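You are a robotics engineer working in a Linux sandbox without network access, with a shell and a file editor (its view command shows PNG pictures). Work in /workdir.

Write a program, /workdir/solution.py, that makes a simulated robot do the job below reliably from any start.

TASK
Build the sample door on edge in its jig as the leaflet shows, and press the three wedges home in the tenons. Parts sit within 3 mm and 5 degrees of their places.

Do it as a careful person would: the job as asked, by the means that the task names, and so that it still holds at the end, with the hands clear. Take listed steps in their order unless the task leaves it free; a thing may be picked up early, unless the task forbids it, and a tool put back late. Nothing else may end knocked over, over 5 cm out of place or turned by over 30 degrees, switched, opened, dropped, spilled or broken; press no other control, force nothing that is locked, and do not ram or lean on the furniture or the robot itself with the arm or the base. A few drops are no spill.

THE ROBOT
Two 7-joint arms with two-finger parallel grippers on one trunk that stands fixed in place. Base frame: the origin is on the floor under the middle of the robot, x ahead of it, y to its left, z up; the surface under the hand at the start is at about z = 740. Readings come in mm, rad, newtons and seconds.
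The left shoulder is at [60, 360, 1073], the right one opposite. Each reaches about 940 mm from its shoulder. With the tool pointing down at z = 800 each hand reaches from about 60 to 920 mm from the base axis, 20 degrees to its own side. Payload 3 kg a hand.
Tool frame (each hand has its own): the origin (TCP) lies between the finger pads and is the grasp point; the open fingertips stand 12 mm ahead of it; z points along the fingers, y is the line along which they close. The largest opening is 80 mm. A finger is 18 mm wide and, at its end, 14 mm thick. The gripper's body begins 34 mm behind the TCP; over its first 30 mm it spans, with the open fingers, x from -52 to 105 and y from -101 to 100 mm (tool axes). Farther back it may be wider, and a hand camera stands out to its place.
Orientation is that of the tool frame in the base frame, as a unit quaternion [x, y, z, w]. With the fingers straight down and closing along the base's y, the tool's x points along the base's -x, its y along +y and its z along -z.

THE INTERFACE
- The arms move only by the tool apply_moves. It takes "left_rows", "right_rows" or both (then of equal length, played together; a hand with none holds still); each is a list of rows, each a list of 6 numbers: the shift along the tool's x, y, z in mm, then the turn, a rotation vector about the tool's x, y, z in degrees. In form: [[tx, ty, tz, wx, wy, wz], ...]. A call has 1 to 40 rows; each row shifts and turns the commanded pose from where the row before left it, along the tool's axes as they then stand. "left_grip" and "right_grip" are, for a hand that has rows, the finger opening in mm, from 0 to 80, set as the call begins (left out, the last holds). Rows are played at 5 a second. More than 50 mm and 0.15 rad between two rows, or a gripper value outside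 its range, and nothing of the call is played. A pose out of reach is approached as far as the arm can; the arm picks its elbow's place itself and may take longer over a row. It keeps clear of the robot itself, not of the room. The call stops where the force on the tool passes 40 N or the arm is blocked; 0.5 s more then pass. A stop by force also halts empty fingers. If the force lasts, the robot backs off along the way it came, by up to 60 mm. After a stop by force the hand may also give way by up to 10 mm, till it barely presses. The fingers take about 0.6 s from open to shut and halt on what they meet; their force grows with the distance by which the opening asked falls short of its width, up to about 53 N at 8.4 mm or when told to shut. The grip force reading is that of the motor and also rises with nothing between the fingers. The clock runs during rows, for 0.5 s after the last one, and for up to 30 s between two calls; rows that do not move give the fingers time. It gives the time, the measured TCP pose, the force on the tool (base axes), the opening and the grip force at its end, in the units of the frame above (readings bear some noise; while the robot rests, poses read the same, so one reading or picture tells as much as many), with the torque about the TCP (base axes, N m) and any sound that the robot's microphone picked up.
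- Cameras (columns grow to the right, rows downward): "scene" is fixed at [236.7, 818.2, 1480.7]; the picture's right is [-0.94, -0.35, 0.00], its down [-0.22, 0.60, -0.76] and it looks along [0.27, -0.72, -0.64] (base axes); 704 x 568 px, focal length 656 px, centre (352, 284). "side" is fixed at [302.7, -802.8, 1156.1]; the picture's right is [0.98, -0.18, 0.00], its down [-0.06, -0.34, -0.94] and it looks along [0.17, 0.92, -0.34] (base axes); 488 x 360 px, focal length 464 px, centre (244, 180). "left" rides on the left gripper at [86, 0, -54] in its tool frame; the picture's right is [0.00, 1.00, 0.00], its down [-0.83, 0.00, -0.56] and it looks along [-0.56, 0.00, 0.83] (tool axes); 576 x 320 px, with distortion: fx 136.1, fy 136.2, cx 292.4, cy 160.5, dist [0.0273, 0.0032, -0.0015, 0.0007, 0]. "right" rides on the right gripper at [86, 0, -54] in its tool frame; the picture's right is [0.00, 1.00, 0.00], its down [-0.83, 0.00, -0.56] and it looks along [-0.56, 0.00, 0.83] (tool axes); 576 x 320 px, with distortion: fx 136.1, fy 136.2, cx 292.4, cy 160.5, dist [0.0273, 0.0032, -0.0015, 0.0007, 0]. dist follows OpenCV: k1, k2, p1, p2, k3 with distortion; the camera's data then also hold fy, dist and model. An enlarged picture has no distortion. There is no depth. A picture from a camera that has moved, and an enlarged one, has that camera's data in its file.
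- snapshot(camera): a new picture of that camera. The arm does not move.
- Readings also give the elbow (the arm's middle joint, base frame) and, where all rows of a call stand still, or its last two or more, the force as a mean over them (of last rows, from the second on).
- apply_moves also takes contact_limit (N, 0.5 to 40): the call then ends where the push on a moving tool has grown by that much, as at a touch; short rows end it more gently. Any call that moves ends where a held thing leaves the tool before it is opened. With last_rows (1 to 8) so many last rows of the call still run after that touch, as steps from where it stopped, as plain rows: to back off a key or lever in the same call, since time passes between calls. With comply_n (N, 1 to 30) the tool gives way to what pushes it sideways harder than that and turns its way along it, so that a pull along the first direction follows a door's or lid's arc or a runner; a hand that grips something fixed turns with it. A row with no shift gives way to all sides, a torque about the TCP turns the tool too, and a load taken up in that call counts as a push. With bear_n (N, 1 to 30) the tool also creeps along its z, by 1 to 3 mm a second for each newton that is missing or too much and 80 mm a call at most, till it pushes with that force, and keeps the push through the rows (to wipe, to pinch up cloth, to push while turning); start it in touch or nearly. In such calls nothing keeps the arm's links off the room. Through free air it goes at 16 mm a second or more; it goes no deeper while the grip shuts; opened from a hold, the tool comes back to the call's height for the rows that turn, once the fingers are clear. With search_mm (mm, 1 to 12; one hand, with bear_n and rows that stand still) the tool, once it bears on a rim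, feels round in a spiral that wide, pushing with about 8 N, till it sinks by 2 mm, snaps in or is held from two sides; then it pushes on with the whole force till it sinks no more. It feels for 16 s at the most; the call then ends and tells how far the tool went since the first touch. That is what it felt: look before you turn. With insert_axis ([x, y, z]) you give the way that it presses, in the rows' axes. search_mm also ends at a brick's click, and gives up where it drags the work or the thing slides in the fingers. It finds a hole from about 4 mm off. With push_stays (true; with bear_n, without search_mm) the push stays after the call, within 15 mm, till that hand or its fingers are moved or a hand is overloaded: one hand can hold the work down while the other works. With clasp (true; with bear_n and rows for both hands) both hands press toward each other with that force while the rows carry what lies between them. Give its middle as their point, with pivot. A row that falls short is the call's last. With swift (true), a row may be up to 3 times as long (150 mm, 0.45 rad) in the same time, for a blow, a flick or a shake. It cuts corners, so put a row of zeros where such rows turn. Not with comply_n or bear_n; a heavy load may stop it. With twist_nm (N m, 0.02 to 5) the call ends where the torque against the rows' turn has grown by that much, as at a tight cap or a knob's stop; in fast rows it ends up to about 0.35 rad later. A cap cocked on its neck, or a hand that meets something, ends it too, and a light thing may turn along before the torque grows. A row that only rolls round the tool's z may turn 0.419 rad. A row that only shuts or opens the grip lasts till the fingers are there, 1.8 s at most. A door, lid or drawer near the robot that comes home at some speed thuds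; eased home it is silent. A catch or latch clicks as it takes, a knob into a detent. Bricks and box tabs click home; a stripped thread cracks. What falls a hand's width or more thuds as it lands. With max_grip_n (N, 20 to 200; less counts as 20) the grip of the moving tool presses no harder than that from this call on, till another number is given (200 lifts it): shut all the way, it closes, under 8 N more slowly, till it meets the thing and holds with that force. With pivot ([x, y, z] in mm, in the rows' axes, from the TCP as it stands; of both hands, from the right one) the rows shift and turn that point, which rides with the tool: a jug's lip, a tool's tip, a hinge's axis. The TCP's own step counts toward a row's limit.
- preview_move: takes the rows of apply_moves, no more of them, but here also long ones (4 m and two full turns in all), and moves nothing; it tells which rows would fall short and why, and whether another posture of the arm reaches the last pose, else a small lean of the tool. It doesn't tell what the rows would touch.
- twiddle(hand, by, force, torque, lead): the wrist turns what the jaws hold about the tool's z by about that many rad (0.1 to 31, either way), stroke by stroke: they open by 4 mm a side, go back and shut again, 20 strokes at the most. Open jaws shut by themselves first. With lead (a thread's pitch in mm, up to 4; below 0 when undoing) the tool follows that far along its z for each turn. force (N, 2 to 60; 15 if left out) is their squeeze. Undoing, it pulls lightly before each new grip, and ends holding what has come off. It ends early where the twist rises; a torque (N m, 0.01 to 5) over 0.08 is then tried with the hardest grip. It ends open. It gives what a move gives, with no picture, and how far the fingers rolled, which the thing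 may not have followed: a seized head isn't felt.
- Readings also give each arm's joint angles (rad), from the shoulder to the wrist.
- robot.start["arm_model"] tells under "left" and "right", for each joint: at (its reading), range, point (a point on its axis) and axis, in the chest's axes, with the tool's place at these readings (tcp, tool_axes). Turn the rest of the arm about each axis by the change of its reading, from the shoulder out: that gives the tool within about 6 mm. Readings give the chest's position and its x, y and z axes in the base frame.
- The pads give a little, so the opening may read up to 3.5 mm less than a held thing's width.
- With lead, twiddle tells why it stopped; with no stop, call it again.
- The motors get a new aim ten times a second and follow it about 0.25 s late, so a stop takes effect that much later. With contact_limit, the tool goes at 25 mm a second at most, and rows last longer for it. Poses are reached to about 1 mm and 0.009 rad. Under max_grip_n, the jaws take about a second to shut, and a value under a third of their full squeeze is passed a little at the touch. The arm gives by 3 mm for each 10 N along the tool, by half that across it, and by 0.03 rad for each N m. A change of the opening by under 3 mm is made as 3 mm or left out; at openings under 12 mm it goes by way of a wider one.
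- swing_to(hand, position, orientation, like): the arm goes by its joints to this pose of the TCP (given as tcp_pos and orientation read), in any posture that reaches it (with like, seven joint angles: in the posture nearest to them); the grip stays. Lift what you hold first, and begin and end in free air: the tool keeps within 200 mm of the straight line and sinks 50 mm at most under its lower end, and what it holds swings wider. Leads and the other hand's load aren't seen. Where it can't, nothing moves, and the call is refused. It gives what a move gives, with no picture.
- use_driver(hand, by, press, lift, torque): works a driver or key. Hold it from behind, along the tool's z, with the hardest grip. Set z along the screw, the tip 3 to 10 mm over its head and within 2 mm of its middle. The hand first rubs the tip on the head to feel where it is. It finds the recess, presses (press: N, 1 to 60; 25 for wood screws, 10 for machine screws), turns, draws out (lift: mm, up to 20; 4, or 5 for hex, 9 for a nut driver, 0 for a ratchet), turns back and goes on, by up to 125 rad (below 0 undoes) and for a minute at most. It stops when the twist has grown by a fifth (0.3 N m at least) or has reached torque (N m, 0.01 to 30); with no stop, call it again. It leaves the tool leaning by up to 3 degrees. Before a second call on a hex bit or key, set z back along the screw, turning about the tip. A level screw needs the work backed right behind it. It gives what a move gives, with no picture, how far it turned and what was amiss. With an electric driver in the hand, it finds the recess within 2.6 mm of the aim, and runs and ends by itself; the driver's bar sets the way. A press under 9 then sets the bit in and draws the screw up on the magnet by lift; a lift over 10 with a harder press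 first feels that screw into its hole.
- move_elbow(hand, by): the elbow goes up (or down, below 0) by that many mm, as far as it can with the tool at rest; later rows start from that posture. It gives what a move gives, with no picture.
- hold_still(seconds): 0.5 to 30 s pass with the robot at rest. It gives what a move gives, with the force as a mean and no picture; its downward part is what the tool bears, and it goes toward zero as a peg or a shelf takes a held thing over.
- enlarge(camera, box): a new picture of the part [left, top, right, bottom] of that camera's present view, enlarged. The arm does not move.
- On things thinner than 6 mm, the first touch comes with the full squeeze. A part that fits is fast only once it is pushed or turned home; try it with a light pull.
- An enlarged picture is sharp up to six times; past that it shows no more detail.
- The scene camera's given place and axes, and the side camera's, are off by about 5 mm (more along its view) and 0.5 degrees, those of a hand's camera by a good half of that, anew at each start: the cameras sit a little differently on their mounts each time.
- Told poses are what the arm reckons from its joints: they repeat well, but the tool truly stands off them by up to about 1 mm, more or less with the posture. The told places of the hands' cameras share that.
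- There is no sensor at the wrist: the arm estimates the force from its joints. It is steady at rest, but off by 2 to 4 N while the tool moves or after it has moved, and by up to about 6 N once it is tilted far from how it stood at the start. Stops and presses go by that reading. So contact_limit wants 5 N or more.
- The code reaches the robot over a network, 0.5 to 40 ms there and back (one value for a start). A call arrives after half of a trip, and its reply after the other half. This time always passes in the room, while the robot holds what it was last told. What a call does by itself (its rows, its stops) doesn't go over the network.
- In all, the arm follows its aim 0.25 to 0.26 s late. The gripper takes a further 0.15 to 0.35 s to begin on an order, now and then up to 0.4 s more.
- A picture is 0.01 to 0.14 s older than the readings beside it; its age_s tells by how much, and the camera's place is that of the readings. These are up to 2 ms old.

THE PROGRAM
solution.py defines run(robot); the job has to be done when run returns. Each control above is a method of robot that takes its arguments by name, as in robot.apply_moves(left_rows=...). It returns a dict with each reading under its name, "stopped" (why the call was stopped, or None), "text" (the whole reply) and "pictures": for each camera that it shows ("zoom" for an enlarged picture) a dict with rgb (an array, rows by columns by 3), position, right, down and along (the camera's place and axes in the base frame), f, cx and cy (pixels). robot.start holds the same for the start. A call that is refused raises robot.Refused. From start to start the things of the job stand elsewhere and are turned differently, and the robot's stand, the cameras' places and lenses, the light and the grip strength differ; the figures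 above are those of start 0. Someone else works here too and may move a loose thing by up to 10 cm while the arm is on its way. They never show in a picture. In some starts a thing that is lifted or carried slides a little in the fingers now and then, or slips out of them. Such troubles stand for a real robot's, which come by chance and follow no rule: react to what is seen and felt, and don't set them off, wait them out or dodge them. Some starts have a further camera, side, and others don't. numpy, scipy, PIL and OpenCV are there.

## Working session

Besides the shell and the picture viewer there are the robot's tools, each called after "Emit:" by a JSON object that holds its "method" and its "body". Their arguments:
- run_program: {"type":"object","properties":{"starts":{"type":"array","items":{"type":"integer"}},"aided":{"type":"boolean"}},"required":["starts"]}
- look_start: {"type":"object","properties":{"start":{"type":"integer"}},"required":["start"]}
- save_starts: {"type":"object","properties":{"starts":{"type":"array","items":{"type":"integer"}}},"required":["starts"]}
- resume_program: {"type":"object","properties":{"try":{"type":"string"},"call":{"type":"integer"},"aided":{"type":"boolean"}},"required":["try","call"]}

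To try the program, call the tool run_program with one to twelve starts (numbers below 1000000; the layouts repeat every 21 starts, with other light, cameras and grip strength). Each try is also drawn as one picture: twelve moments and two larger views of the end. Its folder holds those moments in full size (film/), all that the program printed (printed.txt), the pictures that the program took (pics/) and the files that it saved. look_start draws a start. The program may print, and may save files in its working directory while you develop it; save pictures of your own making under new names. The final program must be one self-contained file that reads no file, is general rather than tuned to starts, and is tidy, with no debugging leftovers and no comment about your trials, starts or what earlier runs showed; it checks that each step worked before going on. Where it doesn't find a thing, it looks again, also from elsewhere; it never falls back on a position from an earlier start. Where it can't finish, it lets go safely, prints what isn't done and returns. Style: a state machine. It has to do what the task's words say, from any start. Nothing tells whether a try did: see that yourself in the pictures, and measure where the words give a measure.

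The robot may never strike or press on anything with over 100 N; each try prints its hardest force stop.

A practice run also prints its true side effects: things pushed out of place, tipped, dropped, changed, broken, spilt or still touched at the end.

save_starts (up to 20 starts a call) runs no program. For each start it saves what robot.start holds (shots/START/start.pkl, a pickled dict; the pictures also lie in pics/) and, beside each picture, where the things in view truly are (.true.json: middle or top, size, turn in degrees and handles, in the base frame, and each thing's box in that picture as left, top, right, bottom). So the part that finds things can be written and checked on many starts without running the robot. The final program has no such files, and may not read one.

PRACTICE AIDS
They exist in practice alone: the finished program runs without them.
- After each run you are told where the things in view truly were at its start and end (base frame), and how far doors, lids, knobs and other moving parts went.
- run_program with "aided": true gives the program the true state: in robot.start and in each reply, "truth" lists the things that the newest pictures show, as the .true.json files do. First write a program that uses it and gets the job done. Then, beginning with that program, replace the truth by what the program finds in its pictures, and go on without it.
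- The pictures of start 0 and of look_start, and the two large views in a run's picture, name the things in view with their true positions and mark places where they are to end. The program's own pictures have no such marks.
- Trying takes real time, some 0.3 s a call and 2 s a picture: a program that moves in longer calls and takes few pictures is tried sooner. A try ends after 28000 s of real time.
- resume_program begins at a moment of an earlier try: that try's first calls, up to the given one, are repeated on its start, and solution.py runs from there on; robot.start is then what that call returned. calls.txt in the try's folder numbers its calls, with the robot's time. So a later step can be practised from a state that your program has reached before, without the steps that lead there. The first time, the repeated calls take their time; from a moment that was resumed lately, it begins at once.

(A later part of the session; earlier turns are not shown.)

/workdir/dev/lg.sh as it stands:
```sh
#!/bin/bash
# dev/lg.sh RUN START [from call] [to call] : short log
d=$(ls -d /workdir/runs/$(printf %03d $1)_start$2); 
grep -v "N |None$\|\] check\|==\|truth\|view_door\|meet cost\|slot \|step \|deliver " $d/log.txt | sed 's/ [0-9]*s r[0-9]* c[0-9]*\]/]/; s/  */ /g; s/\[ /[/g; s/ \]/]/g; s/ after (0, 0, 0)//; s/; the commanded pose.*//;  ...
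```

Emit:
{"method": "run_program", "body": {"starts": [5,4,0], "aided": true}}

```text
start 5: the program ran to its end; ended at 1097 s after 723 calls; force stops 0; side effects: none; picture: runs/023_start5/film.png
truly, at the start (base frame, mm): hinge stile middle [594.0, -140.0, 758.0], turned -92.0 degrees; lock stile middle [534.0, -63.0, 758.0], turned -93.0 degrees; end rail middle [731.0, -68.0, 755.0], turned 161.0 degrees; lock rail middle [714.0, 201.0, 775.0], turned 174.0 degrees; end rail middle [750.0, -164.0, 751.0], turned 166.0 degrees; red door board middle [501.0, -430.0, 767.0], turned -90.0 degrees; red door board middle [633.0, -430.0, 767.0], turned -90.0 degrees; white door board middle [589.0, -430.0, 767.0], turned -90.0 degrees; white door board middle [721.0, -430.0, 767.0], turned -90.0 degrees; red door board middle [545.0, -430.0, 767.0], turned -90.0 degrees; red door board middle [677.0, -430.0, 767.0], turned -90.0 degrees; tenon wedge middle [568.0, 275.0, 763.0], turned -90.0 degrees; tenon wedge middle [616.0, 275.0, 763.0], turned -90.0 degrees; tenon wedge middle [664.0, 275.0, 763.0], turned -90.0 degrees
truly, at the end (base frame, mm): hinge stile middle [656.0, -130.0, 766.0], turned -90.0 degrees; lock stile middle [656.0, -130.0, 922.0], turned -90.0 degrees; end rail middle [656.0, -262.0, 853.0], turned 90.0 degrees; lock rail middle [656.0, -130.0, 853.0], turned -90.0 degrees; end rail middle [656.0, 2.0, 853.0], turned -90.0 degrees; red door board middle [656.0, -64.0, 800.0], turned -90.0 degrees; red door board middle [656.0, -196.0, 887.0], turned -90.0 degrees; white door board middle [656.0, -64.0, 843.0], turned 90.0 degrees; white door board middle [656.0, -196.0, 843.0], turned 90.0 degrees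; red door board middle [656.0, -196.0, 800.0], turned 90.0 degrees; red door board middle [657.0, -64.0, 887.0], turned -90.0 degrees; tenon wedge middle [656.0, -262.0, 943.0], turned -90.0 degrees; tenon wedge middle [656.0, -130.0, 943.0], turned -90.0 degrees; tenon wedge middle [656.0, 2.0, 943.0], turned -90.0 degrees
Trouble in state fetch: the end rail has left the fingers
Trouble in state fetch: the end rail is not where it was
Trouble in state fetch: the white board is not where it was
Trouble in state fetch: the white board is not where it was
The door is built and wedged.

start 4: the program ran to its end; ended at 943 s after 613 calls; force stops 0; side effects: none; picture: runs/023_start4/film.png
truly, at the start (base frame, mm): hinge stile middle [516.0, -2.0, 758.0], turned 104.0 degrees; lock stile middle [400.0, 19.0, 758.0], turned 95.0 degrees; end rail middle [718.0, 230.0, 763.0], turned -93.0 degrees; lock rail middle [685.0, 149.0, 758.0], turned -107.0 degrees; end rail middle [671.0, 276.0, 775.0], turned -87.0 degrees; red door board middle [451.0, -280.0, 767.0], turned -90.0 degrees; red door board middle [583.0, -280.0, 767.0], turned -90.0 degrees; white door board middle [539.0, -280.0, 767.0], turned -90.0 degrees; white door board middle [671.0, -280.0, 767.0], turned -90.0 degrees; red door board middle [495.0, -280.0, 767.0], turned -90.0 degrees; red door board middle [627.0, -280.0, 767.0], turned -90.0 degrees; tenon wedge middle [518.0, 425.0, 763.0], turned -90.0 degrees; tenon wedge middle [566.0, 425.0, 763.0], turned -90.0 degrees; tenon wedge middle [614.0, 425.0, 763.0], turned -90.0 degrees; leaflet middle [827.0, -36.0, 873.0], turned -88.0 degrees; mitred side middle [571.0, -533.0, 751.0], turned 0.0 degrees
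truly, at the end (base frame, mm): hinge stile middle [606.0, 20.0, 766.0], turned 90.0 degrees; lock stile middle [607.0, 20.0, 922.0], turned 90.0 degrees; end rail middle [606.0, 152.0, 853.0], turned -90.0 degrees; lock rail middle [607.0, 20.0, 853.0], turned 90.0 degrees; end rail middle [606.0, -112.0, 853.0], turned 90.0 degrees; red door board middle [606.0, 86.0, 800.0], turned -90.0 degrees; red door board middle [607.0, 86.0, 887.0], turned 90.0 degrees; white door board middle [607.0, 86.0, 843.0], turned -90.0 degrees; white door board middle [606.0, -46.0, 843.0], turned -90.0 degrees; red door board middle [606.0, -47.0, 800.0], turned -90.0 degrees; red door board middle [606.0, -46.0, 887.0], turned -90.0 degrees; tenon wedge middle [606.0, -112.0, 943.0], turned 90.0 degrees; tenon wedge middle [607.0, 20.0, 943.0], turned 90.0 degrees; tenon wedge middle [606.0, 152.0, 943.0], turned 91.0 degrees
Trouble in state fetch: the white board is not where it was
Trouble in state fetch: the white board is not where it was
The door is built and wedged.

start 0: the program ran to its end; ended at 1554 s after 1166 calls; force stops 12, the hardest at 159 N; side effects: none; picture: runs/023_start0/film.png
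truly, at the start (base frame, mm): hinge stile middle [429.0, -32.0, 758.0], turned -94.0 degrees; lock stile middle [348.0, 51.0, 758.0], turned -81.0 degrees; end rail middle [729.0, 436.0, 751.0], turned 28.0 degrees; lock rail middle [409.0, 184.0, 751.0], turned 59.0 degrees; end rail middle [654.0, 45.0, 751.0], turned 16.0 degrees; red door board middle [401.0, -280.0, 767.0], turned -90.0 degrees; red door board middle [533.0, -280.0, 767.0], turned -90.0 degrees; white door board middle [489.0, -280.0, 767.0], turned -90.0 degrees; white door board middle [621.0, -280.0, 767.0], turned -90.0 degrees; red door board middle [445.0, -280.0, 767.0], turned -90.0 degrees; red door board middle [577.0, -280.0, 767.0], turned -90.0 degrees; tenon wedge middle [468.0, 425.0, 763.0], turned -90.0 degrees; tenon wedge middle [516.0, 425.0, 763.0], turned -90.0 degrees; tenon wedge middle [564.0, 425.0, 763.0], turned -90.0 degrees; mitred side middle [521.0, -533.0, 751.0], turned 0.0 degrees; leaflet middle [795.0, 9.0, 873.0], turned -91.0 degrees
truly, at the end (base frame, mm): hinge stile middle [556.0, 20.0, 766.0], turned -90.0 degrees; lock stile middle [556.0, 19.0, 922.0], turned -90.0 degrees; end rail middle [556.0, 151.0, 853.0], turned -90.0 degrees; lock rail middle [556.0, 19.0, 853.0], turned -90.0 degrees; end rail middle [556.0, -112.0, 853.0], turned 90.0 degrees; red door board middle [556.0, -46.0, 800.0], turned -90.0 degrees; red door board middle [557.0, 85.0, 887.0], turned -90.0 degrees; white door board middle [556.0, 85.0, 843.0], turned -90.0 degrees; white door board middle [556.0, -47.0, 843.0], turned -90.0 degrees; red door board middle [556.0, 85.0, 800.0], turned -90.0 degrees; red door board middle [556.0, -47.0, 887.0], turned -90.0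 degrees; tenon wedge middle [556.0, -112.0, 943.0], turned 90.0 degrees; tenon wedge middle [556.0, 19.0, 943.0], turned -91.0 degrees; tenon wedge middle [556.0, 151.0, 943.0], turned -90.0 degrees; mitred side middle [521.0, -533.0, 751.0], turned 0.0 degrees
Trouble in state check: the end rail does not sit in its place
Trouble in state choose: no hinge stile is found
Trouble in state fetch: the white board is not where it was
Trouble in state fetch: the fingers met something beside the end rail
Trouble in state fetch: the left hand was stopped on its way: stopped in row 2 (left hand): the force on the tool passed its limit at 81 N (the readings are from after the stop); the commanded pose is now the measured one
Trouble in state fetch: the left hand was stopped on its way: stopped in row 18 (left hand): the force on the tool passed its limit at 52 N (the readings are from after the stop); the commanded pose is now the measured one
Trouble in state fetch: the fingers met something beside the lock rail
Trouble in state fetch: the fingers met something beside the end rail
Trouble in state fetch: the fingers met something beside the end rail
Trouble in state fetch: the fingers met something beside the lock rail
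Trouble in state fetch: the fingers met something beside the lock rail
Trouble in state fetch: the fingers met something beside the end rail
Trouble in state fetch: the left hand was stopped on its way: stopped in row 20 (left hand): the force on the tool passed its limit at 94 N (the readings are from after the stop); the commanded pose is now the measured one
Trouble in state fetch: the white board is not where it was
The door is built and wedged.
```

```bash
cd /workdir; cat /tmp/f0.txt | cut -c1-260; grep -h "white board q\|near " runs/023_start*/log.txt | grep "confirm\|near" | sed 's/ [0-9]*s r[0-9]* c[0-9]*\]/]/; s/  */ /g' | head -24; dev/lg.sh 23 0 | grep -n "TROUBLE\|found\|missing\|fetch\|seen" | head -50 | cut -c1-170
```

```text
0 FAIL white board calls 263 cpu 90 drops 2 {'slide': 1, 'put_aside': 0, 'search': 12, 'recover': 12} passes 3 worst 2.3 ['slipped', 'zero-size array to reduction operation maximum which has no identityTraceback (most recent call last):\n  File "/workdir/core.
1 FAIL red board calls 363 cpu 119 drops 4 {'slide': 2, 'put_aside': 2, 'search': 15, 'recover': 15} passes 4 worst 2.0 ['slipped', 'zero-size array to reduction operation maximum which has no identityTraceback (most recent call last):\n  File "/workdir/core.p
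2 FAIL red board calls 412 cpu 104 drops 5 {'slide': 3, 'put_aside': 2, 'search': 16, 'recover': 16} passes 5 worst 3.3 ['slipped', 'zero-size array to reduction operation maximum which has no identityTraceback (most recent call last):\n  File "/workdir/core.p
3 FAIL end rail calls 240 cpu 104 drops 3 {'slide': 2, 'put_aside': 1, 'search': 13, 'recover': 13} passes 3 worst 2.9 ['slipped', 'the end rail cannot be grasped']
8 OK calls 341 cpu 58 drops 4 {'slide': 1, 'put_aside': 1, 'search': 4, 'recover': 4} passes 4 worst 2.1 ['slipped']
11 FAIL red board calls 369 cpu 111 drops 4 {'slide': 1, 'put_aside': 3, 'search': 14, 'recover': 14} passes 5 worst 2.9 ['slipped', 'zero-size array to reduction operation maximum which has no identityTraceback (most recent call last):\n  File "/workdir/core.
12 FAIL red board calls 412 cpu 105 drops 8 {'slide': 0, 'put_aside': 0, 'search': 19, 'recover': 19} passes 5 worst 3.4 ['slipped', 'zero-size array to reduction operation maximum which has no identityTraceback (most recent call last):\n  File "/workdir/core.
13 FAIL red board calls 318 cpu 93 drops 3 {'slide': 1, 'put_aside': 1, 'search': 13, 'recover': 13} passes 3 worst 2.5 ['slipped', 'zero-size array to reduction operation maximum which has no identityTraceback (most recent call last):\n  File "/workdir/core.p
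14 FAIL red board calls 329 cpu 93 drops 1 {'slide': 1, 'put_aside': 3, 'search': 12, 'recover': 12} passes 3 worst 1.2 ['slipped', 'zero-size array to reduction operation maximum which has no identityTraceback (most recent call last):\n  File "/workdir/core.p
17 OK calls 282 cpu 67 drops 1 {'slide': 0, 'put_aside': 1, 'search': 1, 'recover': 1} passes 4 worst 2.9 ['slipped']
19 FAIL white board calls 346 cpu 97 drops 4 {'slide': 1, 'put_aside': 2, 'search': 15, 'recover': 15} passes 5 worst 3.0 ['slipped', 'zero-size array to reduction operation maximum which has no identityTraceback (most recent call last):\n  File "/workdir/core
[328] near white board colour 0.27 52
[868] near white board colour 0.28 67
[959] confirm white board q 0.78 moved [1.9 0.6] #ov/067
[985] confirm white board q 0.72 moved [1.9 0.6] #ov/072
[285] near white board colour 0.33 49
[322] near white board colour 0.39 49
[412] confirm white board q 0.75 moved [2. 0.6] #ov/051
[436] confirm white board q 0.76 moved [1.8 0.6] #ov/056
[383] near white board colour 0.27 49
[421] near white board colour 0.39 49
[509] confirm white board q 0.62 moved [2. 0.5] #ov/057
[533] confirm white board q 0.61 moved [1.3 0.3] #ov/062
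2:[45] found hinge stile 0.82 [428.9 -31.94 757.99] [0. 0. 1.]
3:[45] found lock stile 0.81 [347.44 50.74 757.95] [0. -0. 1.]
4:[45] found lock rail 0.77 [408.56 184.4 751.29] [-0. -1. 0.]
5:[45] found end rail 0.68 [728.97 436.3 751.16] [-0. 1. -0.]
6:[45] found end rail 0.75 [653.84 44.85 751.3] [0. 1. 0.]
7:[45] missing []
11:[55] fetch hinge stile at [428.9 -31.94 757.99] right cost 0.0 grasp [0. 0. 3.5] z [0. -0. -1.] width 22.0 opening 48.0
18:[84] seen hinge stile 0.0 q 0.83 colour 1.00 133 off [-0.17 0.05 0.14 -0.34 -0.03 0.1]
19:[84] fetch end rail at [728.97 436.3 751.16] left cost 0.9 grasp [0. 7. -10.] z [-0. -0. -1.] width 36.0 opening 62.0
31:[137] seen end rail -132.0 q 0.00 colour 0.02 132 off [0. 0. 0. 0. -0. -0.]
32:[137] seen hinge stile 0.0 q 1.00 colour 0.46 99 off [0. 0. 0. 0. 0. -0.]
33:[137] TROUBLE the end rail does not sit in its place
34:[172] seen hinge stile 0.0 q 1.00 colour 0.03 742 off [0. 0. 0. 0. 0. -0.]
35:[172] seen end rail -132.0 q 0.02 colour 0.14 612 off [-0. 0. 0. 0. 0. -0.]
36:[172] found lock stile 0.81 [347.5 50.73 758.03] [0. 0. 1.]
37:[172] found hinge stile 0.41 [331.22 231.44 751.62] [-0. -1. -0.]
38:[172] found end rail 0.66 [683.21 268.94 751.25] [0.01 1. -0.]
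39:[172] found None 0.00 None None
40:[172] missing ['lock rail', 'end rail']
42:[207] found lock stile 0.74 [347.69 51.1 758.56] [-0. -0. 1.]
43:[207] found None 0.00 None None
44:[207] found lock rail 0.73 [408.74 184.47 751.71] [-0. -1. 0.]
45:[207] found end rail 0.50 [683.23 269.04 751.21] [0.01 1. -0.]
46:[207] found None 0.00 None None
47:[207] missing ['hinge stile', 'end rail']
48:[207] TROUBLE no hinge stile is found
49:[241] found lock stile 0.79 [347.59 50.74 758.02] [0. 0. 1.]
50:[241] found hinge stile 0.84 [425.05 -471.76 758.03] [0. 0. 1.]
51:[241] found lock rail 0.73 [408.56 184.41 751.29] [-0. -1. 0.]
52:[241] found end rail 0.76 [679.7 271.39 751.11] [0.02 1. -0.]
53:[241] found end rail 0.67 [669.15 -345.82 751.25] [-0.01 -1. 0.]
54:[241] missing []
55:[241] fetch hinge stile at [425.05 -471.76 758.03] right cost 1.0 grasp [-2.72 0. 19.14] z [-0.26 0.01 -0.97] width 22.0 opening 36.0
62:[271] seen hinge stile 0.0 q 0.83 colour 1.00 132 off [0.09 0.08 0.17 -0.34 -0. 0.01]
63:[271] fetch lock rail at [408.56 184.41 751.29] left cost 0.9 grasp [0. -7. -80.] z [-0. -0. -1.] width 22.0 opening 48.0
74:[323] seen lock rail 0.0 q 0.78 colour 1.00 131 off [0.14 -0.03 0.81 0.41 0.06 -0.01]
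75:[323] fetch end rail at [669.15 -345.82 751.25] right cost 1.6 grasp [0. -7. 38.] z [0. -0. -1.] width 36.0 opening 62.0
78:[328] TROUBLE the white board is not where it was
79:[365] found lock stile 0.81 [347.46 50.74 758.11] [-0. -0. 1.]
80:[365] found end rail 0.74 [679.65 271.39 751.2] [0.02 1. -0.]
81:[365] found end rail 0.64 [669.22 -345.96 751.11] [0. -1. 0.]
82:[365] missing []
83:[365] fetch end rail at [669.22 -345.96 751.11] right cost 1.6 grasp [0. -10.5 38.] z [-0. -0. -1.] width 36.0 opening 62.0
94:[414] seen end rail 132.0 q 0.70 colour 1.00 143 off [0.07 0.03 0.9 -0.08 0.02 0.46]
95:[414] fetch end rail at [679.65 271.39 751.2] left cost 1.6 grasp [0. 7. -80.] z [0.02 0. -1.] width 22.0 opening 36.0
99:[421] TROUBLE the fingers met something beside the end rail
100:[453] found lock stile 0.81 [347.44 50.74 758.01] [-0. 0. 1.]
101:[453] found end rail 0.68 [679.64 271.49 751.08] [0.01 1. -0.]
102:[453] missing []
103:[453] fetch end rail at [679.64 271.49 751.08] left cost 1.7 grasp [0. 3.5 -80.] z [0.01 0. -1.] width 22.0 opening 36.0
```

```bash
cd /workdir; ls; wc -l src/*; cat dev/lg.sh; dev/lg.sh 23 0 1 60
```

```text
build.sh
core.py
data
dev
pics
runs
shots
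solution.py
src
src_ctx5
start0
    18 src/00_head.py
   260 src/10_geometry.py
   109 src/20_models.py
   249 src/30_vision.py
   166 src/40_arm.py
   337 src/50_finding.py
    87 src/55_grasps.py
   245 src/60_cell.py
   401 src/70_hands.py
   227 src/80_door.py
   297 src/90_job.py
  2396 total
#!/bin/bash
# dev/lg.sh RUN START [from call] [to call] : short log
d=$(ls -d /workdir/runs/$(printf %03d $1)_start$2); 
grep -v "N |None$\|\] check\|==\|truth\|view_door\|meet cost\|slot \|step \|deliver " $d/log.txt | sed 's/ [0-9]*s r[0-9]* c[0-9]*\]/]/; s/  */ /g; s/\[ /[/g; s/ \]/]/g; s/ after (0, 0, 0)//; s/; the commanded pose.*//; s/#ov\//#/; s/stops so far: [0-9]*, the hardest at [0-9]* N//' | awk -v a=${3:-0} -v b=${4:-99999} '{n=substr($1,2)+0; if(n>=a&&n<=b)print}' | cut -c1-220
[12] bench 0.75 [555. 20. 740.] leaflet 0.95 [700. 7. 740.]
[45] found hinge stile 0.82 [428.9 -31.94 757.99] [0. 0. 1.]
[45] found lock stile 0.81 [347.44 50.74 757.95] [0. -0. 1.]
[45] found lock rail 0.77 [408.56 184.4 751.29] [-0. -1. 0.]
[45] found end rail 0.68 [728.97 436.3 751.16] [-0. 1. -0.]
[45] found end rail 0.75 [653.84 44.85 751.3] [0. 1. 0.]
[45] missing []
[45] drag end rail by [31.08 229.94 0.] 30 deg left cost 0.0 then 0.9081698097604861
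[50] confirm end rail q 0.84 moved [1.1 0.2] #001
[52] > apply_moves stopped in row 7 (left hand): the force on the tool changed by as much as was asked
[55] fetch hinge stile at [428.9 -31.94 757.99] right cost 0.0 grasp [0. 0. 3.5] z [0. -0. -1.] width 22.0 opening 48.0
```

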